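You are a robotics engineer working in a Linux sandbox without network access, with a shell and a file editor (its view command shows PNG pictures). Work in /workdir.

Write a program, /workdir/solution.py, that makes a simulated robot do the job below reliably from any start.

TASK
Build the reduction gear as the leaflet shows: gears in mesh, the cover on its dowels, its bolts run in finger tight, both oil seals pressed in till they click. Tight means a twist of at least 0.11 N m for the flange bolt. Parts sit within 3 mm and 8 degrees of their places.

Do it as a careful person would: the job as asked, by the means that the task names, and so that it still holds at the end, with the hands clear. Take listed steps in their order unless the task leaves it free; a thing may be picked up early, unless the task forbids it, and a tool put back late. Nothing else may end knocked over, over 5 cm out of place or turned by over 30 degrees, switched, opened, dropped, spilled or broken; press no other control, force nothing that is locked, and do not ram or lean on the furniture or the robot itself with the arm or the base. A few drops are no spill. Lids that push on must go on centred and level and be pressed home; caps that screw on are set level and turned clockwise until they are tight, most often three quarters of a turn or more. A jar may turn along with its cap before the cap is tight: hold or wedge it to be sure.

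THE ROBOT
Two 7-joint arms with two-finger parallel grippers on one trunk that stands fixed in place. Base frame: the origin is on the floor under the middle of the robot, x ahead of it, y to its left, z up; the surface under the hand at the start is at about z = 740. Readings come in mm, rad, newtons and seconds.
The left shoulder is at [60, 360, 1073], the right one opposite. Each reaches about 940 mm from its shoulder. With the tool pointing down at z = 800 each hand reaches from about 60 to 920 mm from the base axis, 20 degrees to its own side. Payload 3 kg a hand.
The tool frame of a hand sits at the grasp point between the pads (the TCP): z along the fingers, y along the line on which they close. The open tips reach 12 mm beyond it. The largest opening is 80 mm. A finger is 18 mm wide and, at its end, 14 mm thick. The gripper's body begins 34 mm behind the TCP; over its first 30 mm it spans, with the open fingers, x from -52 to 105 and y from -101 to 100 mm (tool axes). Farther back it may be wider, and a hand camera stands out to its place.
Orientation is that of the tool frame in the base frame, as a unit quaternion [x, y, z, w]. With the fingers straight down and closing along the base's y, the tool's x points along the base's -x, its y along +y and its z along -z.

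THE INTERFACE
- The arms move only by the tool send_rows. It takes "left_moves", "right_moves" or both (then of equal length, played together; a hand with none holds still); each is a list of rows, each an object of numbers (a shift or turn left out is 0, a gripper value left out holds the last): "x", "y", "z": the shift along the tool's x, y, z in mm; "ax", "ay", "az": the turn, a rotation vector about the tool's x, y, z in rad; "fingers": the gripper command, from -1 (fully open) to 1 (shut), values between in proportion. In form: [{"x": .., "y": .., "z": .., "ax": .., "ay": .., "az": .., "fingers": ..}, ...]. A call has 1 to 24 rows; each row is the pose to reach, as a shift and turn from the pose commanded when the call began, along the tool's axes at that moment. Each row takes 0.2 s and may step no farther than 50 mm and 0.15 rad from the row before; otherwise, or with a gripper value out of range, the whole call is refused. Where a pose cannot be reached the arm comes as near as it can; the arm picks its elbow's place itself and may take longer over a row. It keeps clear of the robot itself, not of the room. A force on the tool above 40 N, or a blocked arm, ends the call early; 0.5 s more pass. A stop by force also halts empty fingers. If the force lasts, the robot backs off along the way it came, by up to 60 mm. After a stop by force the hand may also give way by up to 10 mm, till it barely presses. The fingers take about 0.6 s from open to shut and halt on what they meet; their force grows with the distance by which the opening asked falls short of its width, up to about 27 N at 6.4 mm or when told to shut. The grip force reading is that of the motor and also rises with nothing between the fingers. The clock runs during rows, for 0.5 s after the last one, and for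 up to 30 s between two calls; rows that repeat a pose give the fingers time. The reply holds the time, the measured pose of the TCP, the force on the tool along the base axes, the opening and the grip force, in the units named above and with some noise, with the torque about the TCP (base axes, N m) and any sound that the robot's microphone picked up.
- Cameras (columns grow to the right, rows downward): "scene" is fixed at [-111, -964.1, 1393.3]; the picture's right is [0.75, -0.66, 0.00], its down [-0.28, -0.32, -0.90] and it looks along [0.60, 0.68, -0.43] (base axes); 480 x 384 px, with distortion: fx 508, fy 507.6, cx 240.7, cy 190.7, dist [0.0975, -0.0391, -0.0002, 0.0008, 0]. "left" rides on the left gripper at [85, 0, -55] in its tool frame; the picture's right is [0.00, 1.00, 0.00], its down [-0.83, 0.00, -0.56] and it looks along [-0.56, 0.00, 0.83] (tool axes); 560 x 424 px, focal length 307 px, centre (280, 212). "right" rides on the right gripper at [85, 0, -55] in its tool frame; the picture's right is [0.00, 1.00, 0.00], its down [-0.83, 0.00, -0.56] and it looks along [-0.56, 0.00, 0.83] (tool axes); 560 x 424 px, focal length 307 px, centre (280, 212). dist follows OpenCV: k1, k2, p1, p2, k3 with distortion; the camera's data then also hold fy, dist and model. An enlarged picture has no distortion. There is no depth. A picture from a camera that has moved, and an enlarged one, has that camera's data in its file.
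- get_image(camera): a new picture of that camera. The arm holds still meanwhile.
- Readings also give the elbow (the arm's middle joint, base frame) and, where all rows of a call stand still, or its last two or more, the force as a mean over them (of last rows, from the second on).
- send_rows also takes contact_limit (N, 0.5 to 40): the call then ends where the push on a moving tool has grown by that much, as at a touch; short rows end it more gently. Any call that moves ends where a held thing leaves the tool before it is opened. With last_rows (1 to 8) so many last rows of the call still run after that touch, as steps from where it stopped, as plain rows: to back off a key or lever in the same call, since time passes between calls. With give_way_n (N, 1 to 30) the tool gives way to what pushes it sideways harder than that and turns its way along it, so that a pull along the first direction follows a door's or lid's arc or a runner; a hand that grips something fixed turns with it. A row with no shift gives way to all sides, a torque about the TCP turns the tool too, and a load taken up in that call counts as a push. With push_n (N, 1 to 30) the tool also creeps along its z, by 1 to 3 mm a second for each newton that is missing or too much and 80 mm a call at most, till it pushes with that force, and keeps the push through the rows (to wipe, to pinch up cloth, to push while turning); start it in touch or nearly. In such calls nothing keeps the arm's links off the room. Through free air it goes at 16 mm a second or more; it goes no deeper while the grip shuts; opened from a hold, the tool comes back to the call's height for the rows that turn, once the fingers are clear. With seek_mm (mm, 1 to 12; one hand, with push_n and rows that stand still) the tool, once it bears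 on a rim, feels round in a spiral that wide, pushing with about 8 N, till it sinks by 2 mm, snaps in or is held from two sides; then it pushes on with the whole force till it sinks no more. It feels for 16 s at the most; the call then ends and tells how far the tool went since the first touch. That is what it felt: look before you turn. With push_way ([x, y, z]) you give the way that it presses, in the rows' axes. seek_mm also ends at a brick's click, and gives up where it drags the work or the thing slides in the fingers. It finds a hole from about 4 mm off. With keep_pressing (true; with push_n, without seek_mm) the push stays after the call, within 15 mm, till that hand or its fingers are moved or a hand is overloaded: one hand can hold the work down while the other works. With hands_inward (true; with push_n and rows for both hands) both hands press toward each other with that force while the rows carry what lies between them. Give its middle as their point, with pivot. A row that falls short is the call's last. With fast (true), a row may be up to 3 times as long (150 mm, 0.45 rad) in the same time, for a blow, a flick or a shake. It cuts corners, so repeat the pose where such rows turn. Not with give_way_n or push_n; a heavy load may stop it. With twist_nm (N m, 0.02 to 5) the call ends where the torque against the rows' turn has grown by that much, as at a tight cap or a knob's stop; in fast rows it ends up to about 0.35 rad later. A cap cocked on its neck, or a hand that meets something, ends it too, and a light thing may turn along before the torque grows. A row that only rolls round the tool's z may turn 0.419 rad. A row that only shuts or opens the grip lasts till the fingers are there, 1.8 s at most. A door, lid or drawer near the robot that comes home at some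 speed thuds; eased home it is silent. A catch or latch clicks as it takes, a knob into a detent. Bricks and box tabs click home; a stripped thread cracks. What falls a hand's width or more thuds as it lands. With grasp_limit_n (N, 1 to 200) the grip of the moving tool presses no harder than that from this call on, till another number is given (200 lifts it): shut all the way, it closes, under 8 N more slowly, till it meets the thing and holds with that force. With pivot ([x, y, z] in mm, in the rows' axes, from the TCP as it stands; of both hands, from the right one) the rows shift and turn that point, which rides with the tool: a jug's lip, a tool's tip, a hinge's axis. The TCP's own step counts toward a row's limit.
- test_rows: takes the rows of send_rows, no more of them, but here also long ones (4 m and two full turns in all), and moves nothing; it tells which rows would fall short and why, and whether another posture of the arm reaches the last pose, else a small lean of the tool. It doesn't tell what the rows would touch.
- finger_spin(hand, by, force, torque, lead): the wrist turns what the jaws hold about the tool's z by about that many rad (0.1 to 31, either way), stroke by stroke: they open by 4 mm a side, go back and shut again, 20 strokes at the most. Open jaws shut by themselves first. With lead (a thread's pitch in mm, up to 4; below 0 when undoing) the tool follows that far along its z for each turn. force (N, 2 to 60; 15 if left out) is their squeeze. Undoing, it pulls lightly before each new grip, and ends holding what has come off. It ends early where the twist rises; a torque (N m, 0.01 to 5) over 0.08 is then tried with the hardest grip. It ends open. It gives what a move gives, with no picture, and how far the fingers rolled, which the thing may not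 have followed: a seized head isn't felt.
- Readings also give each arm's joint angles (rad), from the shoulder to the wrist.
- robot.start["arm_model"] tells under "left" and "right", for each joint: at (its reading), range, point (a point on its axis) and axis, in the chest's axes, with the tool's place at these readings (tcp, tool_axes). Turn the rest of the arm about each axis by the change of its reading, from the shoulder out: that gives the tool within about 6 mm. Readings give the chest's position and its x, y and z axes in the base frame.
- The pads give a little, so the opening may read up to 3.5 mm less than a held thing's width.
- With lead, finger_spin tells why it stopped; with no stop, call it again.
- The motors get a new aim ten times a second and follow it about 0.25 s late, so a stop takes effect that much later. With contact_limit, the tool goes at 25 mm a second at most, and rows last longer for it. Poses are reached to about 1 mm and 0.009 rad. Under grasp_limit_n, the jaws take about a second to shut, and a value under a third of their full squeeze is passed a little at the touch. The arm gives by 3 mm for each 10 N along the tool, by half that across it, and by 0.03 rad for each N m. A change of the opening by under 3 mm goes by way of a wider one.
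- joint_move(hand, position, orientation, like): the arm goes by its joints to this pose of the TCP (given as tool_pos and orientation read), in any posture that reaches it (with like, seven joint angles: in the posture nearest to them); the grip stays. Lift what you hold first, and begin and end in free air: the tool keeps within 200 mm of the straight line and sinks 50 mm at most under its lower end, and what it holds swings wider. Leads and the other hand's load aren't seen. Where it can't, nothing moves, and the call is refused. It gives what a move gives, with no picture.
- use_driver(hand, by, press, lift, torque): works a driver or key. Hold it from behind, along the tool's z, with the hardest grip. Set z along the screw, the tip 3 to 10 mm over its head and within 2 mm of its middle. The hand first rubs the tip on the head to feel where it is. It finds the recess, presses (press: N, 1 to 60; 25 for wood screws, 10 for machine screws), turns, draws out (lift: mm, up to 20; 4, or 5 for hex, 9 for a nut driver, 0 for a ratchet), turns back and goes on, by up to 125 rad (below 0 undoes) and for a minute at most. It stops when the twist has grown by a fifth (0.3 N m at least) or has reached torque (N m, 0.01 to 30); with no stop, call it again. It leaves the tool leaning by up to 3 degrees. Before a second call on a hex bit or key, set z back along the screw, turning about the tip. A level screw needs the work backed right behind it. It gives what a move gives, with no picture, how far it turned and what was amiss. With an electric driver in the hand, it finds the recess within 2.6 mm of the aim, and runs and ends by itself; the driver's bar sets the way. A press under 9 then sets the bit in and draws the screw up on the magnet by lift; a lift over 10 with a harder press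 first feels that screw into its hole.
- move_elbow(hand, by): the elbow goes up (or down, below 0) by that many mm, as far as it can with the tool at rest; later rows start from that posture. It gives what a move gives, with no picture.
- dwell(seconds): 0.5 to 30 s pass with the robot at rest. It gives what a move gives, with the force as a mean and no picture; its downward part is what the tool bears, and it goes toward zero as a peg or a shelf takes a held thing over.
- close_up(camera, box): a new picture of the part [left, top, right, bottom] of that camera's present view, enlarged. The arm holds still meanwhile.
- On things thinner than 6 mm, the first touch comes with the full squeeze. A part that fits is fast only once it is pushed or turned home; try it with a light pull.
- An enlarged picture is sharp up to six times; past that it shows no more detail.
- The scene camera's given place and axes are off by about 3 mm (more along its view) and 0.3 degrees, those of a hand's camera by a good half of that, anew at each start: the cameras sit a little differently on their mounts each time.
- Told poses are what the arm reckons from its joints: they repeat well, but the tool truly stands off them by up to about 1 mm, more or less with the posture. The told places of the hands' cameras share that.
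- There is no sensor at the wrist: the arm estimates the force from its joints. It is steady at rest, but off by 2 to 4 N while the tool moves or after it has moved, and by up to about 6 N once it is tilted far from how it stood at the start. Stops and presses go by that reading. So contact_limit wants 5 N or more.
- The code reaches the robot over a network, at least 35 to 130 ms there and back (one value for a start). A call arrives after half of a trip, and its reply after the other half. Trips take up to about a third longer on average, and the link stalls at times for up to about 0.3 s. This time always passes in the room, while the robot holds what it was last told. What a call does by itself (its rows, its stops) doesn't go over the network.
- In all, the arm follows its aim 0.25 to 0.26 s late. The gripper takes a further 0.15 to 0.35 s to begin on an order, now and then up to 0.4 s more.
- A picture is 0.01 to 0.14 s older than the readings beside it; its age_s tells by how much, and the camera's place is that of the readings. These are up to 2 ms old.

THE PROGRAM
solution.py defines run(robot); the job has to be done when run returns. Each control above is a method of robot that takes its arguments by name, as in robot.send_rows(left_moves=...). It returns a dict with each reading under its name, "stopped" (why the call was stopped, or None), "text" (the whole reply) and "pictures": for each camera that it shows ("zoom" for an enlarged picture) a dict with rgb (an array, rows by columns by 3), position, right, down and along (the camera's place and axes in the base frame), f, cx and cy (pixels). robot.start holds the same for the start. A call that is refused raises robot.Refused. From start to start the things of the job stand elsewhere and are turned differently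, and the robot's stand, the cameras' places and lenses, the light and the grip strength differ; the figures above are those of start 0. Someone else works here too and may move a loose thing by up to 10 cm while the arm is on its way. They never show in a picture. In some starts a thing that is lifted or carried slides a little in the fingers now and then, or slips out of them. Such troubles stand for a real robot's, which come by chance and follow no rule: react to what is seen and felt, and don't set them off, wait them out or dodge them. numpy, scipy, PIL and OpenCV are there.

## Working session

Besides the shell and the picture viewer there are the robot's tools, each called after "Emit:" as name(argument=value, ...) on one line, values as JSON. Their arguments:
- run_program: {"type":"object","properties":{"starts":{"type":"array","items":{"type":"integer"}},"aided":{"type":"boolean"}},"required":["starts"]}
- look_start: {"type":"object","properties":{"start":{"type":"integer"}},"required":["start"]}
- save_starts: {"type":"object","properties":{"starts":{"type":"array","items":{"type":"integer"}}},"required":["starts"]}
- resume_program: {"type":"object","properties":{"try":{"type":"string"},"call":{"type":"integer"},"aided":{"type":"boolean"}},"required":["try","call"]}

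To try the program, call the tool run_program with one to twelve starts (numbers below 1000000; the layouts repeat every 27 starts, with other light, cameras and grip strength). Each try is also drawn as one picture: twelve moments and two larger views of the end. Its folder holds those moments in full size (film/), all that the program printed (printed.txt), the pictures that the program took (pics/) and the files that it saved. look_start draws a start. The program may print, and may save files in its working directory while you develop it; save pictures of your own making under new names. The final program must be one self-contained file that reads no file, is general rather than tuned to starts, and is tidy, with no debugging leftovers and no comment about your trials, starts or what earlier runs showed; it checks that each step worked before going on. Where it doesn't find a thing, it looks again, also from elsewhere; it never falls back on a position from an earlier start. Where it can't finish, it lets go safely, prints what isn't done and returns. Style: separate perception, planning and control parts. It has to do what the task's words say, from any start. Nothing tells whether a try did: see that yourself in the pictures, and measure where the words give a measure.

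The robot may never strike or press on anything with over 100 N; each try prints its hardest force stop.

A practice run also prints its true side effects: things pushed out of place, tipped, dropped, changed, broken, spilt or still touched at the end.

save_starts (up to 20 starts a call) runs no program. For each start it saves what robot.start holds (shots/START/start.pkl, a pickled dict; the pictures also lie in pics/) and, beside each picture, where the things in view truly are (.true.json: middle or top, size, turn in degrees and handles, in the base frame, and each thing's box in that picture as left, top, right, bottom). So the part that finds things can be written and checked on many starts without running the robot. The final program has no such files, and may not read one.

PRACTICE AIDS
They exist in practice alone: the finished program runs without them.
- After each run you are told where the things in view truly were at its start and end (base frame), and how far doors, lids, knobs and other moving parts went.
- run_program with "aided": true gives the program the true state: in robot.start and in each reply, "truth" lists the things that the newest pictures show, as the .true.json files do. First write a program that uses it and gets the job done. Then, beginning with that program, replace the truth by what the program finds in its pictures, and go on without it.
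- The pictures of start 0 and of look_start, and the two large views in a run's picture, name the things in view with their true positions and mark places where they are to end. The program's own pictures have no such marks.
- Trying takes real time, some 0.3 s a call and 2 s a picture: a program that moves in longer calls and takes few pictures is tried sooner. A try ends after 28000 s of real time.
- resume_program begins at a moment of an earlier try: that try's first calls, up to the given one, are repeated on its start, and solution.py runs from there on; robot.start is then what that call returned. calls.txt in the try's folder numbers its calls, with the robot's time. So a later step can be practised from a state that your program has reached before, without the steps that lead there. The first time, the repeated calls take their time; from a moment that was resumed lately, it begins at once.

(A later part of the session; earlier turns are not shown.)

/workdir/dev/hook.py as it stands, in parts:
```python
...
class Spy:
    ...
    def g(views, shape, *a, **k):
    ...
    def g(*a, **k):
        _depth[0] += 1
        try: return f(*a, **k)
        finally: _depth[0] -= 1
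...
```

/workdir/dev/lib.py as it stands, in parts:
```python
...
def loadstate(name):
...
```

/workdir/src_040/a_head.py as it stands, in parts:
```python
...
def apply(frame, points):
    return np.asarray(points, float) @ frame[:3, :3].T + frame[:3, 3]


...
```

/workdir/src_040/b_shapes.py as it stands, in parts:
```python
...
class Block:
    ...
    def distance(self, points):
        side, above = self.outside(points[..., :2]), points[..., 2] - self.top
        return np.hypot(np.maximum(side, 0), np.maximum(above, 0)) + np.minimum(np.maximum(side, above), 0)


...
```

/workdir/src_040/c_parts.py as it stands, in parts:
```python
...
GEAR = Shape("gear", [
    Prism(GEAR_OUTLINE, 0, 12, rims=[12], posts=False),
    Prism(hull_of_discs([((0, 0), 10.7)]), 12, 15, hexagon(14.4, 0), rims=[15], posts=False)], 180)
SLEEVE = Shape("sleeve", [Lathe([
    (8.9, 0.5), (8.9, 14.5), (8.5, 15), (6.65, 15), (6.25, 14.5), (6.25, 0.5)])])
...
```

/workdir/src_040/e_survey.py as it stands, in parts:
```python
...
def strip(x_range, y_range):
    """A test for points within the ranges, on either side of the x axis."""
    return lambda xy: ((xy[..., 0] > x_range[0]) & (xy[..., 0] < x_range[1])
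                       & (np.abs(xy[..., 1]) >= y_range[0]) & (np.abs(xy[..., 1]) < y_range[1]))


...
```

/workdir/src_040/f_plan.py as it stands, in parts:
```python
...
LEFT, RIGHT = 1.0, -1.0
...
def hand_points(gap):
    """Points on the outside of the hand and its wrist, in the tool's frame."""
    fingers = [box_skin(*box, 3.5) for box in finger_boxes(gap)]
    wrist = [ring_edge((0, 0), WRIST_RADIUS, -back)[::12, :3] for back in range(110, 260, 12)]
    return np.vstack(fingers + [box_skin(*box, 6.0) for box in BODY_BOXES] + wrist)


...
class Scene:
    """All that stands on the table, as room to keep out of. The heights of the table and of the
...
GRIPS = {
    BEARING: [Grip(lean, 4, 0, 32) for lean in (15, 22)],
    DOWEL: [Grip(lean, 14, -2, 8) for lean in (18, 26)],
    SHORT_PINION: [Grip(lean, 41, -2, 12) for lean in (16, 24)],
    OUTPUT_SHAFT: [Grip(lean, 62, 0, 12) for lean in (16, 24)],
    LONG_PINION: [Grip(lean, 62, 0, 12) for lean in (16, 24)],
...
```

Emit:
run_program(starts=[71,72,73,81,82,83,84,85,86,87,88,89])

```text
start 71: the program ran to its end; ended at 1615 s after 890 calls; force stops 0; side effects: none; picture: runs/040_start71/film.png
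truly, at the start (base frame, mm): shaft bearing middle [661.0, 97.0, 745.0], turned -84.0 degrees; shaft bearing middle [778.0, 163.0, 745.0], turned -81.0 degrees; shaft bearing middle [578.0, 176.0, 745.0], turned -86.0 degrees; shaft bearing middle [684.0, 199.0, 745.0], turned -83.0 degrees; shaft bearing middle [589.0, 291.0, 745.0], turned -64.0 degrees; shaft bearing middle [732.0, 333.0, 745.0], turned -104.0 degrees; long pinion shaft middle [842.0, 314.0, 788.0], turned -92.0 degrees; short pinion shaft middle [839.0, 190.0, 771.0], turned -92.0 degrees; output shaft middle [841.0, 252.0, 788.0], turned -92.0 degrees; large gear middle [710.0, 435.0, 747.0], turned -93.0 degrees; large gear middle [794.0, 439.0, 747.0], turned -56.0 degrees; spacer sleeve middle [912.0, -392.0, 747.0], turned -103.0 degrees; gear cover middle [860.0, -244.0, 776.0], turned -68.0 degrees; dowel pin middle [610.0, -57.0, 758.0], turned -68.0 degrees; dowel pin middle [627.0, -97.0, 758.0], turned -68.0 degrees; flange bolt middle [702.0, -268.0, 779.0], turned -91.0 degrees
truly, at the end (base frame, mm): shaft bearing middle [790.0, 38.0, 807.0], turned -72.0 degrees; long pinion shaft middle [790.0, 38.0, 803.0], turned -122.0 degrees; output shaft middle [790.0, -39.0, 803.0], turned -110.0 degrees; gear cover middle [787.0, -5.0, 800.0], turned -90.0 degrees; dowel pin middle [790.0, 71.0, 764.0], turned -101.0 degrees; dowel pin middle [746.0, -20.0, 764.0], turned -80.0 degrees; flange bolt middle [828.0, 30.0, 792.0], turned 13.0 degrees; flange bolt middle [753.0, 30.0, 792.0], turned 16.0 degrees; flange bolt middle [790.0, -82.0, 792.0], turned 2.0 degrees; oil seal middle [790.0, -38.0, 826.0], turned -36.0 degrees; oil seal middle [790.0, 38.0, 826.0], turned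 -5.0 degrees; bolt holder middle [701.0, -316.0, 757.0], turned -91.0 degrees; shaft holder middle [840.0, 252.0, 747.0], turned -92.0 degrees; dowel holder middle [619.0, -77.0, 746.0], turned -68.0 degrees

start 72: the program ran to its end; ended at 1702 s after 979 calls; force stops 0; side effects: none; picture: runs/040_start72/film.png
truly, at the start (base frame, mm): shaft bearing middle [640.0, 87.0, 745.0], turned -90.0 degrees; shaft bearing middle [652.0, 179.0, 745.0], turned -71.0 degrees; shaft bearing middle [574.0, 194.0, 745.0], turned -87.0 degrees; shaft bearing middle [715.0, 204.0, 745.0], turned -105.0 degrees; shaft bearing middle [573.0, 278.0, 745.0], turned -69.0 degrees; shaft bearing middle [746.0, 308.0, 745.0], turned -93.0 degrees; long pinion shaft middle [825.0, 309.0, 788.0], turned -92.0 degrees; short pinion shaft middle [820.0, 186.0, 771.0], turned -92.0 degrees; output shaft middle [823.0, 248.0, 788.0], turned -92.0 degrees; large gear middle [584.0, 355.0, 747.0], turned -76.0 degrees; large gear middle [674.0, 390.0, 747.0], turned -82.0 degrees; spacer sleeve middle [900.0, -371.0, 747.0], turned -85.0 degrees; gear cover middle [836.0, -233.0, 776.0], turned -90.0 degrees; dowel pin middle [624.0, -159.0, 758.0], turned -79.0 degrees; dowel pin middle [632.0, -203.0, 758.0], turned -79.0 degrees; flange bolt middle [682.0, -275.0, 779.0], turned -70.0 degrees
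truly, at the end (base frame, mm): shaft bearing middle [790.0, 38.0, 807.0], turned -94.0 degrees; long pinion shaft middle [790.0, 38.0, 803.0], turned -113.0 degrees; output shaft middle [790.0, -39.0, 803.0], turned -110.0 degrees; gear cover middle [787.0, -6.0, 800.0], turned -90.0 degrees; dowel pin middle [790.0, 71.0, 764.0], turned -32.0 degrees; dowel pin middle [746.0, -20.0, 764.0], turned -79.0 degrees; flange bolt middle [828.0, 30.0, 792.0], turned -48.0 degrees; flange bolt middle [790.0, -82.0, 792.0], turned 1.0 degrees; flange bolt middle [753.0, 30.0, 792.0], turned 17.0 degrees; oil seal middle [790.0, 38.0, 826.0], turned -35.0 degrees; oil seal middle [790.0, -39.0, 826.0], turned -1.0 degrees; bolt holder middle [698.0, -320.0, 757.0], turned -70.0 degrees; dowel holder middle [628.0, -181.0, 746.0], turned -79.0 degrees; shaft holder middle [822.0, 247.0, 747.0], turned -92.0 degrees

start 73: the program ran to its end; ended at 1577 s after 899 calls; force stops 0; side effects: none; picture: runs/040_start73/film.png
truly, at the start (base frame, mm): shaft bearing middle [584.0, 78.0, 745.0], turned -94.0 degrees; shaft bearing middle [665.0, 175.0, 745.0], turned -74.0 degrees; shaft bearing middle [590.0, 209.0, 745.0], turned -96.0 degrees; shaft bearing middle [685.0, 238.0, 745.0], turned -102.0 degrees; shaft bearing middle [661.0, 325.0, 745.0], turned -119.0 degrees; shaft bearing middle [720.0, 347.0, 745.0], turned -102.0 degrees; long pinion shaft middle [805.0, 312.0, 788.0], turned -93.0 degrees; short pinion shaft middle [799.0, 188.0, 771.0], turned -93.0 degrees; output shaft middle [802.0, 250.0, 788.0], turned -93.0 degrees; large gear middle [694.0, 439.0, 747.0], turned -64.0 degrees; large gear middle [878.0, 419.0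, 747.0], turned -86.0 degrees; spacer sleeve middle [789.0, -426.0, 747.0], turned -122.0 degrees; gear cover middle [886.0, -281.0, 776.0], turned -98.0 degrees; dowel pin middle [612.0, -171.0, 758.0], turned -54.0 degrees; dowel pin middle [638.0, -206.0, 758.0], turned -54.0 degrees; flange bolt middle [733.0, -227.0, 779.0], turned -84.0 degrees
truly, at the end (base frame, mm): shaft bearing middle [790.0, 38.0, 807.0], turned -110.0 degrees; long pinion shaft middle [790.0, 38.0, 803.0], turned -115.0 degrees; output shaft middle [790.0, -39.0, 803.0], turned -110.0 degrees; gear cover middle [787.0, -6.0, 800.0], turned -90.0 degrees; dowel pin middle [746.0, -20.0, 764.0], turned -58.0 degrees; dowel pin middle [790.0, 71.0, 764.0], turned 4.0 degrees; flange bolt middle [827.0, 30.0, 792.0], turned 9.0 degrees; flange bolt middle [753.0, 30.0, 792.0], turned 15.0 degrees; flange bolt middle [790.0, -82.0, 792.0], turned -1.0 degrees; oil seal middle [790.0, 38.0, 826.0], turned -80.0 degrees; oil seal middle [790.0, -38.0, 826.0], turned -24.0 degrees; bolt holder middle [739.0, -274.0, 757.0], turned -84.0 degrees; dowel holder middle [625.0, -189.0, 746.0], turned -54.0 degrees; shaft holder middle [802.0, 250.0, 747.0], turned -93.0 degrees

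start 81: the program ran to its end; ended at 1697 s after 939 calls; force stops 0; side effects: none; picture: runs/040_start81/film.png
truly, at the start (base frame, mm): shaft bearing middle [620.0, 62.0, 745.0], turned -61.0 degrees; shaft bearing middle [682.0, 181.0, 745.0], turned -107.0 degrees; shaft bearing middle [765.0, 180.0, 745.0], turned -81.0 degrees; shaft bearing middle [700.0, 246.0, 745.0], turned -123.0 degrees; shaft bearing middle [587.0, 311.0, 745.0], turned -123.0 degrees; shaft bearing middle [625.0, 213.0, 745.0], turned -109.0 degrees; long pinion shaft middle [826.0, 296.0, 788.0], turned -86.0 degrees; short pinion shaft middle [835.0, 173.0, 771.0], turned -86.0 degrees; output shaft middle [830.0, 235.0, 788.0], turned -86.0 degrees; large gear middle [680.0, 426.0, 747.0], turned -55.0 degrees; large gear middle [858.0, 432.0, 747.0], turned -112.0 degrees; spacer sleeve middle [868.0, -373.0, 747.0], turned -71.0 degrees; gear cover middle [828.0, -247.0, 776.0], turned -88.0 degrees; dowel pin middle [683.0, -183.0, 758.0], turned -85.0 degrees; dowel pin middle [687.0, -226.0, 758.0], turned -85.0 degrees; flange bolt middle [729.0, -294.0, 779.0], turned -119.0 degrees
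truly, at the end (base frame, mm): shaft bearing middle [790.0, 38.0, 807.0], turned -149.0 degrees; long pinion shaft middle [790.0, 38.0, 803.0], turned -104.0 degrees; output shaft middle [790.0, -38.0, 803.0], turned -171.0 degrees; gear cover middle [786.0, -6.0, 800.0], turned -90.0 degrees; dowel pin middle [790.0, 72.0, 764.0], turned -37.0 degrees; dowel pin middle [746.0, -20.0, 764.0], turned -81.0 degrees; flange bolt middle [790.0, -82.0, 792.0], turned -58.0 degrees; flange bolt middle [753.0, 30.0, 792.0], turned -44.0 degrees; flange bolt middle [828.0, 30.0, 792.0], turned 11.0 degrees; oil seal middle [790.0, -38.0, 826.0], turned -29.0 degrees; oil seal middle [790.0, 38.0, 826.0], turned -48.0 degrees; bolt holder middle [705.0, -336.0, 757.0], turned -119.0 degrees; dowel holder middle [685.0, -205.0, 746.0], turned -84.0 degrees; shaft holder middle [830.0, 235.0, 747.0], turned -86.0 degrees

start 82: the program ran to its end; ended at 1561 s after 909 calls; force stops 0; side effects: none; picture: runs/040_start82/film.png
truly, at the start (base frame, mm): shaft bearing middle [621.0, 152.0, 745.0], turned -70.0 degrees; shaft bearing middle [727.0, 171.0, 745.0], turned -79.0 degrees; shaft bearing middle [570.0, 205.0, 745.0], turned -95.0 degrees; shaft bearing middle [705.0, 247.0, 745.0], turned -88.0 degrees; shaft bearing middle [631.0, 303.0, 745.0], turned -59.0 degrees; shaft bearing middle [704.0, 328.0, 745.0], turned -84.0 degrees; long pinion shaft middle [791.0, 318.0, 788.0], turned -81.0 degrees; short pinion shaft middle [810.0, 196.0, 771.0], turned -81.0 degrees; output shaft middle [801.0, 257.0, 788.0], turned -81.0 degrees; large gear middle [709.0, 403.0, 747.0], turned -84.0 degrees; large gear middle [929.0, 427.0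, 747.0], turned -88.0 degrees; spacer sleeve middle [706.0, -260.0, 747.0], turned -70.0 degrees; gear cover middle [869.0, -271.0, 776.0], turned -94.0 degrees; dowel pin middle [627.0, -69.0, 758.0], turned -83.0 degrees; dowel pin middle [632.0, -113.0, 758.0], turned -83.0 degrees; flange bolt middle [724.0, -323.0, 779.0], turned -84.0 degrees
truly, at the end (base frame, mm): shaft bearing middle [790.0, 38.0, 807.0], turned -109.0 degrees; long pinion shaft middle [790.0, 38.0, 803.0], turned -112.0 degrees; output shaft middle [790.0, -39.0, 803.0], turned -99.0 degrees; gear cover middle [787.0, -6.0, 800.0], turned -90.0 degrees; dowel pin middle [790.0, 71.0, 764.0], turned -120.0 degrees; dowel pin middle [746.0, -20.0, 764.0], turned -94.0 degrees; flange bolt middle [828.0, 30.0, 792.0], turned 12.0 degrees; flange bolt middle [753.0, 30.0, 792.0], turned 17.0 degrees; flange bolt middle [790.0, -82.0, 792.0], turned 1.0 degrees; oil seal middle [790.0, -39.0, 826.0], turned -61.0 degrees; oil seal middle [790.0, 38.0, 826.0], turned -51.0 degrees; bolt holder middle [729.0, -371.0, 757.0], turned -84.0 degrees; shaft holder middle [800.0, 257.0, 747.0], turned -81.0 degrees; dowel holder middle [629.0, -90.0, 746.0], turned -83.0 degrees

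start 83: the program ran to its end; ended at 1549 s after 899 calls; force stops 0; side effects: none; picture: runs/040_start83/film.png
truly, at the start (base frame, mm): shaft bearing middle [671.0, 158.0, 745.0], turned -70.0 degrees; shaft bearing middle [650.0, 100.0, 745.0], turned -79.0 degrees; shaft bearing middle [594.0, 199.0, 745.0], turned -95.0 degrees; shaft bearing middle [669.0, 250.0, 745.0], turned -98.0 degrees; shaft bearing middle [615.0, 285.0, 745.0], turned -100.0 degrees; shaft bearing middle [688.0, 316.0, 745.0], turned -85.0 degrees; long pinion shaft middle [798.0, 313.0, 788.0], turned -69.0 degrees; short pinion shaft middle [842.0, 197.0, 771.0], turned -69.0 degrees; output shaft middle [820.0, 255.0, 788.0], turned -69.0 degrees; large gear middle [682.0, 397.0, 747.0], turned -107.0 degrees; large gear middle [797.0, 398.0, 747.0], turned -94.0 degrees; spacer sleeve middle [827.0, -424.0, 747.0], turned -87.0 degrees; gear cover middle [842.0, -253.0, 776.0], turned -83.0 degrees; dowel pin middle [671.0, -176.0, 758.0], turned -125.0 degrees; dowel pin middle [646.0, -212.0, 758.0], turned -125.0 degrees; flange bolt middle [690.0, -326.0, 779.0], turned -97.0 degrees
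truly, at the end (base frame, mm): shaft bearing middle [789.0, 38.0, 807.0], turned -103.0 degrees; long pinion shaft middle [790.0, 39.0, 803.0], turned -92.0 degrees; output shaft middle [790.0, -38.0, 803.0], turned -96.0 degrees; gear cover middle [786.0, -6.0, 800.0], turned -90.0 degrees; dowel pin middle [790.0, 72.0, 764.0], turned -79.0 degrees; dowel pin middle [746.0, -20.0, 764.0], turned -125.0 degrees; flange bolt middle [827.0, 30.0, 792.0], turned 11.0 degrees; flange bolt middle [753.0, 30.0, 792.0], turned 17.0 degrees; flange bolt middle [790.0, -82.0, 792.0], turned 3.0 degrees; oil seal middle [789.0, -38.0, 826.0], turned -71.0 degrees; oil seal middle [789.0, 38.0, 826.0], turned -28.0 degrees; bolt holder middle [684.0, -374.0, 757.0], turned -97.0 degrees; dowel holder middle [659.0, -194.0, 746.0], turned -125.0 degrees; shaft holder middle [820.0, 255.0, 747.0], turned -69.0 degrees

start 84: the program ran to its end; ended at 1512 s after 883 calls; force stops 0; side effects: none; picture: runs/040_start84/film.png
truly, at the start (base frame, mm): shaft bearing middle [630.0, 64.0, 745.0], turned -88.0 degrees; shaft bearing middle [672.0, 134.0, 745.0], turned -118.0 degrees; shaft bearing middle [658.0, 253.0, 745.0], turned -88.0 degrees; shaft bearing middle [636.0, 200.0, 745.0], turned -79.0 degrees; shaft bearing middle [592.0, 275.0, 745.0], turned -82.0 degrees; shaft bearing middle [704.0, 324.0, 745.0], turned -117.0 degrees; long pinion shaft middle [813.0, 286.0, 788.0], turned -92.0 degrees; short pinion shaft middle [809.0, 162.0, 771.0], turned -92.0 degrees; output shaft middle [811.0, 224.0, 788.0], turned -92.0 degrees; large gear middle [629.0, 426.0, 747.0], turned -92.0 degrees; large gear middle [838.0, 421.0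, 747.0], turned -69.0 degrees; spacer sleeve middle [855.0, -424.0, 747.0], turned -91.0 degrees; gear cover middle [865.0, -270.0, 776.0], turned -93.0 degrees; dowel pin middle [620.0, -170.0, 758.0], turned -93.0 degrees; dowel pin middle [618.0, -214.0, 758.0], turned -93.0 degrees; flange bolt middle [739.0, -335.0, 779.0], turned -90.0 degrees
truly, at the end (base frame, mm): shaft bearing middle [790.0, 38.0, 807.0], turned -96.0 degrees; long pinion shaft middle [790.0, 38.0, 803.0], turned -121.0 degrees; output shaft middle [790.0, -38.0, 803.0], turned -114.0 degrees; gear cover middle [787.0, -6.0, 800.0], turned -90.0 degrees; dowel pin middle [790.0, 71.0, 764.0], turned -34.0 degrees; dowel pin middle [746.0, -20.0, 764.0], turned -94.0 degrees; flange bolt middle [828.0, 30.0, 792.0], turned 12.0 degrees; flange bolt middle [753.0, 30.0, 792.0], turned 17.0 degrees; flange bolt middle [790.0, -82.0, 792.0], turned 0.0 degrees; oil seal middle [790.0, -39.0, 826.0], turned -58.0 degrees; oil seal middle [791.0, 38.0, 826.0], turned -69.0 degrees; bolt holder middle [739.0, -383.0, 757.0], turned -90.0 degrees; dowel holder middle [619.0, -192.0, 746.0], turned -93.0 degrees; shaft holder middle [811.0, 224.0, 747.0], turned -92.0 degrees

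start 85: the program ran to its end; ended at 1677 s after 930 calls; force stops 0; side effects: none; picture: runs/040_start85/film.png
truly, at the start (base frame, mm): shaft bearing middle [632.0, 142.0, 745.0], turned -120.0 degrees; shaft bearing middle [615.0, 84.0, 745.0], turned -101.0 degrees; shaft bearing middle [640.0, 212.0, 745.0], turned -111.0 degrees; shaft bearing middle [707.0, 175.0, 745.0], turned -115.0 degrees; shaft bearing middle [618.0, 301.0, 745.0], turned -75.0 degrees; shaft bearing middle [699.0, 235.0, 745.0], turned -71.0 degrees; long pinion shaft middle [796.0, 303.0, 788.0], turned -73.0 degrees; short pinion shaft middle [832.0, 185.0, 771.0], turned -73.0 degrees; output shaft middle [814.0, 244.0, 788.0], turned -73.0 degrees; large gear middle [669.0, 371.0, 747.0], turned -73.0 degrees; large gear middle [875.0, 444.0, 747.0], turned -82.0 degrees; spacer sleeve middle [873.0, -370.0, 747.0], turned -101.0 degrees; gear cover middle [844.0, -243.0, 776.0], turned -104.0 degrees; dowel pin middle [579.0, -129.0, 758.0], turned -76.0 degrees; dowel pin middle [589.0, -172.0, 758.0], turned -76.0 degrees; flange bolt middle [703.0, -266.0, 779.0], turned -96.0 degrees
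truly, at the end (base frame, mm): shaft bearing middle [790.0, 38.0, 807.0], turned -94.0 degrees; long pinion shaft middle [790.0, 39.0, 803.0], turned -82.0 degrees; output shaft middle [790.0, -39.0, 803.0], turned -96.0 degrees; gear cover middle [787.0, -5.0, 800.0], turned -90.0 degrees; dowel pin middle [790.0, 72.0, 764.0], turned -25.0 degrees; dowel pin middle [746.0, -20.0, 764.0], turned -80.0 degrees; flange bolt middle [828.0, 30.0, 792.0], turned 11.0 degrees; flange bolt middle [753.0, 30.0, 792.0], turned 16.0 degrees; flange bolt middle [790.0, -82.0, 792.0], turned -1.0 degrees; oil seal middle [790.0, -38.0, 826.0], turned -33.0 degrees; oil seal middle [790.0, 38.0, 826.0], turned -8.0 degrees; bolt holder middle [698.0, -314.0, 757.0], turned -96.0 degrees; shaft holder middle [814.0, 244.0, 747.0], turned -73.0 degrees; dowel holder middle [584.0, -152.0, 746.0], turned -77.0 degrees

start 86: the program ran to its end; ended at 1464 s after 873 calls; force stops 0; side effects: none; picture: runs/040_start86/film.png
truly, at the start (base frame, mm): shaft bearing middle [666.0, 92.0, 745.0], turned -97.0 degrees; shaft bearing middle [697.0, 162.0, 745.0], turned -88.0 degrees; shaft bearing middle [582.0, 94.0, 745.0], turned -86.0 degrees; shaft bearing middle [644.0, 172.0, 745.0], turned -71.0 degrees; shaft bearing middle [586.0, 312.0, 745.0], turned -104.0 degrees; shaft bearing middle [685.0, 234.0, 745.0], turned -54.0 degrees; long pinion shaft middle [817.0, 317.0, 788.0], turned -98.0 degrees; short pinion shaft middle [799.0, 195.0, 771.0], turned -98.0 degrees; output shaft middle [808.0, 256.0, 788.0], turned -98.0 degrees; large gear middle [613.0, 405.0, 747.0], turned -101.0 degrees; large gear middle [904.0, 415.0, 747.0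], turned -79.0 degrees; spacer sleeve middle [825.0, -401.0, 747.0], turned -109.0 degrees; gear cover middle [865.0, -247.0, 776.0], turned -98.0 degrees; dowel pin middle [626.0, -134.0, 758.0], turned -117.0 degrees; dowel pin middle [606.0, -173.0, 758.0], turned -117.0 degrees; flange bolt middle [676.0, -296.0, 779.0], turned -74.0 degrees
truly, at the end (base frame, mm): shaft bearing middle [790.0, 38.0, 807.0], turned -130.0 degrees; long pinion shaft middle [790.0, 39.0, 803.0], turned -121.0 degrees; output shaft middle [790.0, -38.0, 803.0], turned -119.0 degrees; gear cover middle [787.0, -5.0, 800.0], turned -90.0 degrees; dowel pin middle [790.0, 71.0, 764.0], turned -67.0 degrees; dowel pin middle [746.0, -20.0, 764.0], turned -124.0 degrees; flange bolt middle [828.0, 30.0, 792.0], turned 71.0 degrees; flange bolt middle [790.0, -82.0, 792.0], turned 1.0 degrees; flange bolt middle [753.0, 30.0, 792.0], turned 15.0 degrees; oil seal middle [790.0, -38.0, 826.0], turned -50.0 degrees; oil seal middle [790.0, 39.0, 826.0], turned -47.0 degrees; bolt holder middle [689.0, -342.0, 757.0], turned -74.0 degrees; shaft holder middle [808.0, 256.0, 747.0], turned -98.0 degrees; dowel holder middle [615.0, -154.0, 746.0], turned -117.0 degrees

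start 87: the program ran to its end; ended at 1478 s after 873 calls; force stops 0; side effects: none; picture: runs/040_start87/film.png
truly, at the start (base frame, mm): shaft bearing middle [609.0, 153.0, 745.0], turned -97.0 degrees; shaft bearing middle [630.0, 95.0, 745.0], turned -109.0 degrees; shaft bearing middle [707.0, 153.0, 745.0], turned -85.0 degrees; shaft bearing middle [691.0, 225.0, 745.0], turned -115.0 degrees; shaft bearing middle [569.0, 217.0, 745.0], turned -92.0 degrees; shaft bearing middle [725.0, 299.0, 745.0], turned -90.0 degrees; long pinion shaft middle [807.0, 315.0, 788.0], turned -72.0 degrees; short pinion shaft middle [845.0, 197.0, 771.0], turned -72.0 degrees; output shaft middle [826.0, 256.0, 788.0], turned -72.0 degrees; large gear middle [625.0, 389.0, 747.0], turned -127.0 degrees; large gear middle [832.0, 442.0, 747.0], turned -112.0 degrees; spacer sleeve middle [874.0, -410.0, 747.0], turned -104.0 degrees; gear cover middle [842.0, -264.0, 776.0], turned -82.0 degrees; dowel pin middle [681.0, -181.0, 758.0], turned -62.0 degrees; dowel pin middle [701.0, -220.0, 758.0], turned -62.0 degrees; flange bolt middle [735.0, -315.0, 779.0], turned -100.0 degrees
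truly, at the end (base frame, mm): shaft bearing middle [790.0, 38.0, 807.0], turned -92.0 degrees; long pinion shaft middle [790.0, 39.0, 803.0], turned -102.0 degrees; output shaft middle [790.0, -39.0, 803.0], turned -87.0 degrees; gear cover middle [787.0, -6.0, 800.0], turned -90.0 degrees; dowel pin middle [746.0, -20.0, 764.0], turned -69.0 degrees; dowel pin middle [790.0, 71.0, 764.0], turned -18.0 degrees; flange bolt middle [828.0, 30.0, 792.0], turned 11.0 degrees; flange bolt middle [753.0, 30.0, 792.0], turned 15.0 degrees; flange bolt middle [790.0, -82.0, 792.0], turned 0.0 degrees; oil seal middle [790.0, -38.0, 826.0], turned -52.0 degrees; oil seal middle [791.0, 38.0, 826.0], turned -45.0 degrees; bolt holder middle [727.0, -362.0, 757.0], turned -99.0 degrees; dowel holder middle [691.0, -201.0, 746.0], turned -62.0 degrees; shaft holder middle [826.0, 256.0, 747.0], turned -72.0 degrees

start 88: the program ran to its end; ended at 1574 s after 913 calls; force stops 0; side effects: none; picture: runs/040_start88/film.png
truly, at the start (base frame, mm): shaft bearing middle [582.0, 28.0, 745.0], turned -121.0 degrees; shaft bearing middle [666.0, 120.0, 745.0], turned -123.0 degrees; shaft bearing middle [671.0, 186.0, 745.0], turned -119.0 degrees; shaft bearing middle [604.0, 120.0, 745.0], turned -128.0 degrees; shaft bearing middle [673.0, 342.0, 745.0], turned -100.0 degrees; shaft bearing middle [603.0, 293.0, 745.0], turned -59.0 degrees; long pinion shaft middle [883.0, 289.0, 788.0], turned -118.0 degrees; short pinion shaft middle [824.0, 180.0, 771.0], turned -118.0 degrees; output shaft middle [853.0, 235.0, 788.0], turned -118.0 degrees; large gear middle [688.0, 437.0, 747.0], turned -82.0 degrees; large gear middle [845.0,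 421.0, 747.0], turned -111.0 degrees; spacer sleeve middle [691.0, -304.0, 747.0], turned -83.0 degrees; gear cover middle [888.0, -251.0, 776.0], turned -95.0 degrees; dowel pin middle [694.0, -157.0, 758.0], turned -100.0 degrees; dowel pin middle [686.0, -200.0, 758.0], turned -100.0 degrees; flange bolt middle [782.0, -241.0, 779.0], turned -101.0 degrees
truly, at the end (base frame, mm): shaft bearing middle [790.0, 39.0, 807.0], turned -78.0 degrees; long pinion shaft middle [790.0, 38.0, 803.0], turned -132.0 degrees; output shaft middle [790.0, -38.0, 803.0], turned -141.0 degrees; gear cover middle [787.0, -5.0, 800.0], turned -90.0 degrees; dowel pin middle [790.0, 71.0, 764.0], turned -63.0 degrees; dowel pin middle [746.0, -20.0, 764.0], turned -101.0 degrees; flange bolt middle [753.0, 30.0, 792.0], turned -42.0 degrees; flange bolt middle [828.0, 30.0, 792.0], turned -49.0 degrees; flange bolt middle [790.0, -82.0, 792.0], turned 1.0 degrees; oil seal middle [790.0, 39.0, 826.0], turned -20.0 degrees; oil seal middle [790.0, -38.0, 826.0], turned 4.0 degrees; bolt holder middle [773.0, -288.0, 757.0], turned -101.0 degrees; dowel holder middle [690.0, -178.0, 746.0], turned -100.0 degrees; shaft holder middle [853.0, 235.0, 747.0], turned -118.0 degrees

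start 89: the program ran to its end; ended at 1511 s after 891 calls; force stops 0; side effects: none; picture: runs/040_start89/film.png
truly, at the start (base frame, mm): shaft bearing middle [637.0, 181.0, 745.0], turned -93.0 degrees; shaft bearing middle [624.0, 115.0, 745.0], turned -72.0 degrees; shaft bearing middle [579.0, 235.0, 745.0], turned -105.0 degrees; shaft bearing middle [731.0, 243.0, 745.0], turned -97.0 degrees; shaft bearing middle [670.0, 336.0, 745.0], turned -126.0 degrees; shaft bearing middle [754.0, 175.0, 745.0], turned -53.0 degrees; long pinion shaft middle [856.0, 292.0, 788.0], turned -100.0 degrees; short pinion shaft middle [835.0, 170.0, 771.0], turned -100.0 degrees; output shaft middle [845.0, 231.0, 788.0], turned -100.0 degrees; large gear middle [694.0, 431.0, 747.0], turned -97.0 degrees; large gear middle [876.0, 415.0, 747.0], turned -111.0 degrees; spacer sleeve middle [744.0, -411.0, 747.0], turned -84.0 degrees; gear cover middle [881.0, -250.0, 776.0], turned -71.0 degrees; dowel pin middle [574.0, -99.0, 758.0], turned -71.0 degrees; dowel pin middle [588.0, -141.0, 758.0], turned -71.0 degrees; flange bolt middle [730.0, -216.0, 779.0], turned -86.0 degrees
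truly, at the end (base frame, mm): shaft bearing middle [789.0, 38.0, 807.0], turned -118.0 degrees; long pinion shaft middle [790.0, 38.0, 803.0], turned -112.0 degrees; output shaft middle [790.0, -38.0, 803.0], turned -120.0 degrees; gear cover middle [786.0, -5.0, 800.0], turned -90.0 degrees; dowel pin middle [790.0, 72.0, 764.0], turned -101.0 degrees; dowel pin middle [746.0, -20.0, 764.0], turned -80.0 degrees; flange bolt middle [828.0, 30.0, 792.0], turned 11.0 degrees; flange bolt middle [753.0, 30.0, 792.0], turned 16.0 degrees; flange bolt middle [790.0, -82.0, 792.0], turned 1.0 degrees; oil seal middle [789.0, -38.0, 826.0], turned -68.0 degrees; oil seal middle [789.0, 39.0, 826.0], turned 16.0 degrees; bolt holder middle [734.0, -264.0, 757.0], turned -86.0 degrees; shaft holder middle [845.0, 231.0, 747.0], turned -100.0 degrees; dowel holder middle [581.0, -120.0, 746.0], turned -71.0 degrees
```

```bash
cd /workdir; for s in 71 72 73 81 82 83 84 85 86 87 88 89; do echo "--- $s"; grep -v "^ \|^==\|^STATE\|^left \[\|^right \[\|^base and" runs/040_start$s/log.txt | cut -c1-160; grep -c "heard.*snap" runs/040_start$s/log.txt; grep "heard" runs/040_start$s/log.txt | grep -v "snap" | cut -c1-140 | head -5; done
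```

```text
--- 71
upper input bearing: the bearing is not where it was
The gear is built.
END call 890 t 1615.0 wall 2108
2
--- 72
lower middle bearing: the bearing slipped out of the fingers
lower input bearing: the bearing slipped out of the fingers
far bolt: the bolt slipped out of the fingers
The gear is built.
END call 979 t 1702.4 wall 2315
2
--- 73
lower input bearing: the bearing slipped out of the fingers
The gear is built.
END call 899 t 1577.0 wall 2087
2
--- 81
output shaft: the output shaft slipped out of the fingers
upper gear: the gear slipped out of the fingers
The gear is built.
END call 939 t 1697.3 wall 2436
2
--- 82
lower output bearing: the bearing is not where it was
lower gear: the fingers met something beside the gear
The gear is built.
END call 909 t 1561.0 wall 2091
2
--- 83
lower gear: the gear slipped out of the fingers
The gear is built.
END call 899 t 1549.2 wall 2055
2
--- 84
The gear is built.
END call 883 t 1512.0 wall 2064
2
--- 85
sleeve: the fingers met something beside the sleeve
sleeve: the fingers met something beside the sleeve
The gear is built.
END call 930 t 1677.2 wall 2217
2
--- 86
The gear is built.
END call 873 t 1463.6 wall 1959
2
--- 87
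The gear is built.
END call 873 t 1477.8 wall 1973
2
--- 88
cover: the fingers did not close on the cover
The gear is built.
END call 913 t 1574.0 wall 2112
2
--- 89
lower gear: the gear is not where it was
The gear is built.
END call 891 t 1510.9 wall 2047
2
```

```bash
cd /workdir; python dev/b2.py 040_start85 40 sleeve | cut -c1-190; echo; python dev/b2.py 040_start82 30 "lower gear" | cut -c1-190; echo; python dev/b2.py 040_start88 30 cover | cut -c1-190; cat dev/b2.py
```

```text
== sleeve 14
 plan right sleeve strain 41.2 lean 20 pick -30 place 8
 243 lower err [0.5 0.3 2.2] F [-3. 0.5 2.4]
 244 lower err [0.4 0.2 2.1] F [-0.8 1. 2.7]
sleeve: the fingers met something beside the sleeve
 search0256 right guesses 16 3 s [ 713. -322. 782.] | [829. 246. 762.] | [ 597. -170. 760.] | [ 589. -132. 760.] | [853. 154. 748.] | [811. 176. 762.]
 plan right sleeve strain 58.2 lean 20 pick -60 place 8
 262 lower err [0.3 0.3 2.4] F [-4. 1.1 5.2]
 263 lower err [0.5 0.2 2.2] F [-3.9 3.4 6.5]
sleeve: the fingers met something beside the sleeve
 search0275 right guesses 11 2 s [829. 248. 762.] | [ 595. -170. 760.] | [ 715. -322. 782.] | [847. 150. 748.] | [ 587. -132. 760.] | [813. 174. 762.]
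 plan right sleeve strain 53.6 lean -15 pick -126 place -126 DETOUR to [ 835. -405. 739.5]
 v0296_42 stray sleeve 0.70 [ 44 -404 -23] yaw 1 tilt [-0 0]
 plan right sleeve strain 22.5 lean 20 pick -41 place 8
 v0312_46 seated sleeve 0.86 [ -0 -38 23] yaw 49 tilt [-0 -0]

== lower gear 7
 plan left gear strain 48.7 lean 38 pick 110 place 34
 218 lower err [ 1.0 -0.7 2.6] F [ 0.9 -0.1 7.7]
 219 lower err [ 1.1 -0.6 2.4] F [ 0.4 1.2 12.4]
lower gear: the fingers met something beside the gear
 221 move left z 29.9 err [-1.3 0. -5.6] F [ 0.6 -0.5 -0.6] gap 72.0 j [ 0.4 0.9 -0.4 1.5 -0.2 1.1 -0.9] {}
 search0231 left guesses 0 3 s
 plan left gear strain 43.0 lean 38 pick 23 place -49

== cover 7
 plan right cover strain 32.7 lean 26 pick 37 place 42
cover: the fingers did not close on the cover
 search0372 right guesses 2 5 s [ 895. -364. 776.] | [ 893. -332. 776.]
 v0376_60 stray cover 0.77 [ 106 -309 -22] yaw -5 tilt [-0 0. ]
 v0380_62 stray cover 0.77 [ 106 -309 -23. ] yaw -5 tilt [-0 0]
 plan right cover strain 41.5 lean 26 pick -48 place -42
 v0388_64 held cover 0.7 moved [-0.5 0.1 -1.0] turned [-0.1 -6.0 -4.0] gap 27.2
import sys,re
run=sys.argv[1];mx=int(sys.argv[2]) if len(sys.argv)>2 else 16
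only=sys.argv[3:] 
sec=None;out={}
for l in open(f'/workdir/runs/{run}/log.txt'):
    l=l.rstrip()
    if l.startswith('=='): sec=l;out[sec]=[];continue
    if sec is None: continue
    if re.search(r'^  \d+ (gap|stroke|push)|^STATE|^  v[\d_]+ (refine|standing|best)|^     middle|straighten|dropped on purpose',l): continue
    m=re.search(r'lower err \[(.*?)\]',l)
    if m:
        if abs(float(m.group(1).split()[2]))<1.2: continue
        l=l.split(' j ')[0]
    m=re.search(r'seated .* (0\.\d\d) ',l)
    if m and float(m.group(1))<0.35: continue
    m=re.search(r'held .* (0\.\d\d) moved \[(.*?)\] turned \[(.*?)\]',l)
    if m and float(m.group(1))>0.5 and max(abs(float(x)) for x in m.group(2).split())<1: continue
    l=re.sub(r'(-?\d+\.\d)\d',r'\1',l) if not re.search(r' 0\.\d\d \[',l) else re.sub(r'(\[.*)',lambda m:re.sub(r'\.\d+','',m.group(1)),l)
    l=re.sub(r'\s+',' ',l).replace('short pinion shaft','SP').replace('output shaft','OS').replace('long pinion shaft','LP')
    out[sec].append(l[:150])
for s,ls in out.items():
    if only and not any(o in s for o in only): continue
    if len(ls)<=2: continue
    print(s,len(ls));print('\n'.join(ls[:mx]))
    if len(ls)>mx: print('   ...',ls[-1])
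```

```bash
cd /workdir; python - <<'E'
import re,glob,collections,numpy as np
D=collections.defaultdict(list);T=[];G=[]
for f in sorted(glob.glob('runs/040_start*/log.txt')):
    seat=None;last={}
    for l in open(f):
        if l.startswith('=='): seat=l[3:].strip()
        m=re.match(r'\s+v\d+_\d+ (\w+) ([a-z ]+) (\d\.\d\d) \[(.*?)\]',l)
        if m and m[1] in('seated','bolt'):
            last[(seat,m[1])]=(float(m[3]),*map(float,m[4].split()))
        m=re.match(r'\s+v\d+_\d+ (standing|held) ([a-z ]+) (\d\.\d\d)',l)
        if m: D[(m[1],m[2])].append((float(m[3]),0,0,0))
        m=re.match(r'\s+\d+ stroke gap ([\d.]+) T \[(.*)\]',l)
        if m: last[(seat,'T')]=(float(m[1]),*map(float,m[2].split(',')))
    for k,v in last.items(): D[k].append(v)
for k,v in D.items():
    v=np.array(v);print(k,len(v),'score',np.sort(v[:,0])[:3],'med',np.median(v[:,0]).round(2),'z',v[:,3].min(),v[:,3].max())
E
```

```text
('standing', 'bearing') 71 score [0.01 0.01 0.81] med 0.86 z 0.0 0.0
('held', 'bearing') 73 score [0.69 0.71 0.74] med 0.79 z 0.0 0.0
('standing', 'dowel') 24 score [0.67 0.69 0.7 ] med 0.78 z 0.0 0.0
('held', 'dowel') 24 score [0.62 0.64 0.64] med 0.7 z 0.0 0.0
('standing', 'short pinion shaft') 12 score [0.54 0.57 0.58] med 0.6 z 0.0 0.0
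('held', 'short pinion shaft') 12 score [0.48 0.49 0.5 ] med 0.53 z 0.0 0.0
('standing', 'output shaft') 12 score [0.51 0.52 0.54] med 0.6 z 0.0 0.0
('held', 'output shaft') 12 score [0.5  0.52 0.53] med 0.57 z 0.0 0.0
('standing', 'gear') 26 score [0.01 0.6  0.62] med 0.68 z 0.0 0.0
('held', 'gear') 24 score [0.7  0.73 0.73] med 0.78 z 0.0 0.0
('standing', 'sleeve') 14 score [0.77 0.83 0.85] med 0.9 z 0.0 0.0
('held', 'sleeve') 12 score [0.73 0.76 0.78] med 0.8 z 0.0 0.0
('standing', 'long pinion shaft') 12 score [0.75 0.77 0.77] med 0.79 z 0.0 0.0
('held', 'long pinion shaft') 12 score [0.57 0.58 0.61] med 0.62 z 0.0 0.0
('standing', 'cover') 12 score [0.77 0.78 0.79] med 0.8 z 0.0 0.0
('held', 'cover') 13 score [0.69 0.69 0.69] med 0.73 z 0.0 0.0
('standing', 'bolt') 36 score [0.8  0.82 0.82] med 0.87 z 0.0 0.0
('held', 'bolt') 36 score [0.54 0.55 0.56] med 0.69 z 0.0 0.0
('standing', 'seal') 24 score [0.66 0.67 0.67] med 0.73 z 0.0 0.0
('held', 'seal') 24 score [0.64 0.66 0.66] med 0.68 z 0.0 0.0
('lower middle bearing', 'seated') 12 score [0.73 0.77 0.78] med 0.79 z -4.78 -4.18
('lower output bearing', 'seated') 12 score [0.75 0.76 0.76] med 0.78 z -4.79 -4.21
('lower input bearing', 'seated') 12 score [0.8  0.82 0.83] med 0.85 z -5.02 -4.36
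('left dowel', 'seated') 12 score [0.44 0.55 0.58] med 0.6 z -14.08 -13.32
('near dowel', 'seated') 12 score [0.57 0.62 0.63] med 0.66 z -14.47 -13.33
('middle shaft', 'seated') 12 score [0.52 0.57 0.58] med 0.6 z -4.2 -3.2
('output shaft', 'seated') 12 score [0.67 0.67 0.68] med 0.69 z -4.67 -3.37
('lower gear', 'seated') 12 score [0.57 0.65 0.71] med 0.74 z 8.36 9.27
('upper gear', 'seated') 12 score [0.71 0.73 0.74] med 0.77 z 22.93 23.95
('sleeve', 'seated') 12 score [0.77 0.78 0.78] med 0.8 z 23.02 23.93
('input shaft', 'seated') 12 score [0.62 0.64 0.65] med 0.66 z -4.65 -3.77
('upper middle bearing', 'seated') 12 score [0.76 0.77 0.77] med 0.78 z 37.96 38.93
('upper output bearing', 'seated') 12 score [0.77 0.78 0.79] med 0.81 z 38.02 38.84
('upper input bearing', 'seated') 12 score [0.76 0.79 0.8 ] med 0.82 z 38.04 38.93
('cover', 'seated') 12 score [0.72 0.74 0.74] med 0.76 z 0.87 2.05
('right bolt', 'seated') 12 score [0.73 0.74 0.74] med 0.76 z -0.07 0.58
('right bolt', 'bolt') 12 score [0.65 0.66 0.67] med 0.7 z -6.16 -5.64
('right bolt', 'T') 12 score [13.6 13.7 13.7] med 13.8 z -0.17 0.34
('near bolt', 'seated') 12 score [0.69 0.7  0.73] med 0.75 z 0.04 0.65
('near bolt', 'bolt') 12 score [0.58 0.6  0.63] med 0.66 z -6.03 -4.58
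('near bolt', 'T') 12 score [13.4 13.4 13.5] med 13.5 z -0.21 0.47
('far bolt', 'seated') 12 score [0.57 0.6  0.62] med 0.63 z 0.1 1.05
('far bolt', 'bolt') 12 score [0.51 0.56 0.58] med 0.6 z -6.13 -4.74
('far bolt', 'T') 12 score [13.4 13.4 13.4] med 13.5 z -0.22 0.48
```

```bash
cd /workdir; grep -A26 "== sleeve" runs/040_start85/log.txt | cut -c1-210; grep -A12 "== lower gear" runs/040_start82/log.txt | cut -c1-210; cd dev; cat > t_f.py <<'E'
from lib import *
def near(run,state,shape,lean,azs,sign,k=0):
    st=loadstate(f'{run}/{state}');things=st['things']
    for part in [t for t in things if t.kind is shape and t not in st['fitted'].values()]:
      for az in azs:
        grip=[g for g in GRIPS[shape] if g.lean==lean][k]
        tool=grip.tool(part.frame,az);P=hand_points(grip.opening);W=apply(tool,P)
        out=[]
        for t in things:
            if t is part: continue
            sc=Scene([t]);d=np.min([b.distance(apply(inv,W)) for b,_,inv,_ in sc.blocks],axis=0)
            if d.min()<25: out.append(f'{t.kind.name} {d.min():.1f} at tool {P[d.argmin()]} world {W[d.argmin()]}')
        print(run,part.foot,az,'table',round(W[:,2].min()-740,1),P[W[:,2].argmin()],*out,sep=' | ')
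near('040_start85','s09',SLEEVE,20,(-30,-60),RIGHT)
near('040_start82','s07',GEAR,38,(110,),LEFT)
E
python t_f.py
```

```text
== sleeve
  v0240_37 standing sleeve 0.88 [  82.75 -370.87  -24.53] yaw -0.0 tilt [-0.05 -0.02]
  plan right sleeve strain 41.2 lean 20 pick -30 place 8 
  243 lower err [0.52 0.36 2.28] F [-3.   0.5  2.4]
  244 lower err [0.42 0.26 2.18] F [-0.8  1.   2.7]
sleeve: the fingers met something beside the sleeve
  245 gap 34.5 -> 34.5 gf 0.1 F [-1.7  1.4  3.6]
  v0256_38 best cover 0.81 [  58.   -238.3   -23.28] yaw -13.5 tilt [-0.06  0.05]
  search0256 right guesses 16 3 s [ 713. -322.  782.] | [829. 246. 762.] | [ 597. -170.  760.] | [ 589. -132.  760.] | [853. 154. 748.] | [811. 176. 762.]
  v0259_39 standing sleeve 0.90 [  82.58 -369.72  -24.01] yaw 0.0 tilt [-0.07 -0.02]
  plan right sleeve strain 58.2 lean 20 pick -60 place 8 
  262 lower err [0.39 0.34 2.44] F [-4.   1.1  5.2]
  263 lower err [0.59 0.24 2.24] F [-3.9  3.4  6.5]
sleeve: the fingers met something beside the sleeve
  264 gap 35.0 -> 35.0 gf 0.0 F [-2.3  1.8  0.4]
  v0275_40 best cover 0.81 [  58.28 -238.78  -23.34] yaw -13.4 tilt [-0.08  0.05]
  search0275 right guesses 11 2 s [829. 248. 762.] | [ 595. -170.  760.] | [ 715. -322.  782.] | [847. 150. 748.] | [ 587. -132.  760.] | [813. 174. 762.]
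  v0278_41 standing sleeve 0.77 [  82.93 -369.33  -24.05] yaw 0.0 tilt [0.14 0.13]
  plan right sleeve strain 53.6 lean -15 pick -126 place -126 DETOUR to [ 835.  -405.   739.5]
  281 lower err [ 0.07 -0.51  0.02] F [-1.6  1.9  0. ] j [ 0.03  1.29 -0.17  0.83  0.47  0.92 -1.21] bend 51
  282 lower err [-0.23  0.59  0.32] F [-0.7  2.1  1.7] j [ 0.03  1.3  -0.17  0.82  0.47  0.92 -1.21] bend 51
  283 gap 0 -> 16.8 gf 35.6 F [-0.8  2.3  1.8]
  288 lower err [ 0.5  -0.12 -0.22] F [-1.5  0.4  0.4] j [ 0.02  1.11 -0.16  1.17  0.53  0.78 -1.35] bend 43
  289 gap 21.8 -> 21.8 gf 0.1 F [-1.2  0.2 -0.6]
     middle [ 835.38 -405.45  747.35] axis [-0.01  0.    1.  ]
  v0296_42 stray sleeve 0.70 [  44.95 -404.98  -23.78] yaw 1.2 tilt [-0.29  0.08]
  v0296_43 refine sleeve 0.68 [  44.88 -404.94  -24.05] yaw 1.2 tilt [-0.01  0.  ]
== lower gear
  v0215_33 standing gear 0.72 [-81.88 401.68 -23.94] yaw 96.1 tilt [0.02 0.01]
  plan left gear strain 48.7 lean 38 pick 110 place 34 
  217 lower err [ 0.57 -0.7   0.46] F [0.9 0.7 4.5] j [ 0.42  0.99 -0.43  1.49 -0.26  1.03 -0.93] bend 65
  218 lower err [ 1.07 -0.7   2.66] F [ 0.9 -0.1  7.7] j [ 0.42  0.99 -0.42  1.5  -0.26  1.02 -0.93] bend 63
  219 lower err [ 1.17 -0.6   2.46] F [ 0.4  1.2 12.4] j [ 0.42  0.99 -0.43  1.5  -0.26  1.01 -0.92] bend 64
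lower gear: the fingers met something beside the gear
  220 gap 72.0 -> 72.0 gf 0.2 F [ 1.4  1.  13.2]
  221 move left z 29.9 err [-1.3  0.  -5.6] F [ 0.6 -0.5 -0.6] gap 72.0 j [ 0.44  0.94 -0.44  1.5  -0.28  1.1  -0.95] {}
  search0231 left guesses 0 3 s 
  v0233_34 standing gear 0.73 [138.25 426.28 -24.07] yaw 92.5 tilt [-0.    0.01]
  plan left gear strain 43.0 lean 38 pick 23 place -49 
  235 lower err [-0.21 -0.13  0.18] F [ 2.7 -5.3  0.5] j [ 0.22  1.44 -0.53  0.88  0.4   0.31 -2.79] bend 19
040_start85 | [ 873.77 -371.    740.  ] | -30 | table | 4.0 | [ -9.  -27.9  12. ] | cover 0.0 at tool [-52. -20. -55.] world [ 825.16 -319.84  792.25]
040_start85 | [ 873.77 -371.    740.  ] | -60 | table | 4.0 | [ -9.  -27.9  12. ] | cover 0.0 at tool [-52. -20. -55.] world [ 857.25 -302.39  792.25]
040_start82 | [928.76 426.62 740.  ] | 110 | table | 2.0 | [ -9.   -46.65  12.  ]
040_start82 | [706.76 403.62 740.  ] | 110 | table | 2.0 | [ -9.   -46.65  12.  ] | shaft rack 16.8 at tool [-52.  20. -55.] world [752.86 335.43 768.32] | long pinion shaft 5.5 at tool [ -35.51   37.99 -122.  ] world [779.43 315.04 831.27] | bearing 21.3 at tool [ -22. -101.  -34.] world [626.65 328.41 770.24] | bearing 18.3 at tool [-52. -20. -55.] world [715.28 321.75 768.32]
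```

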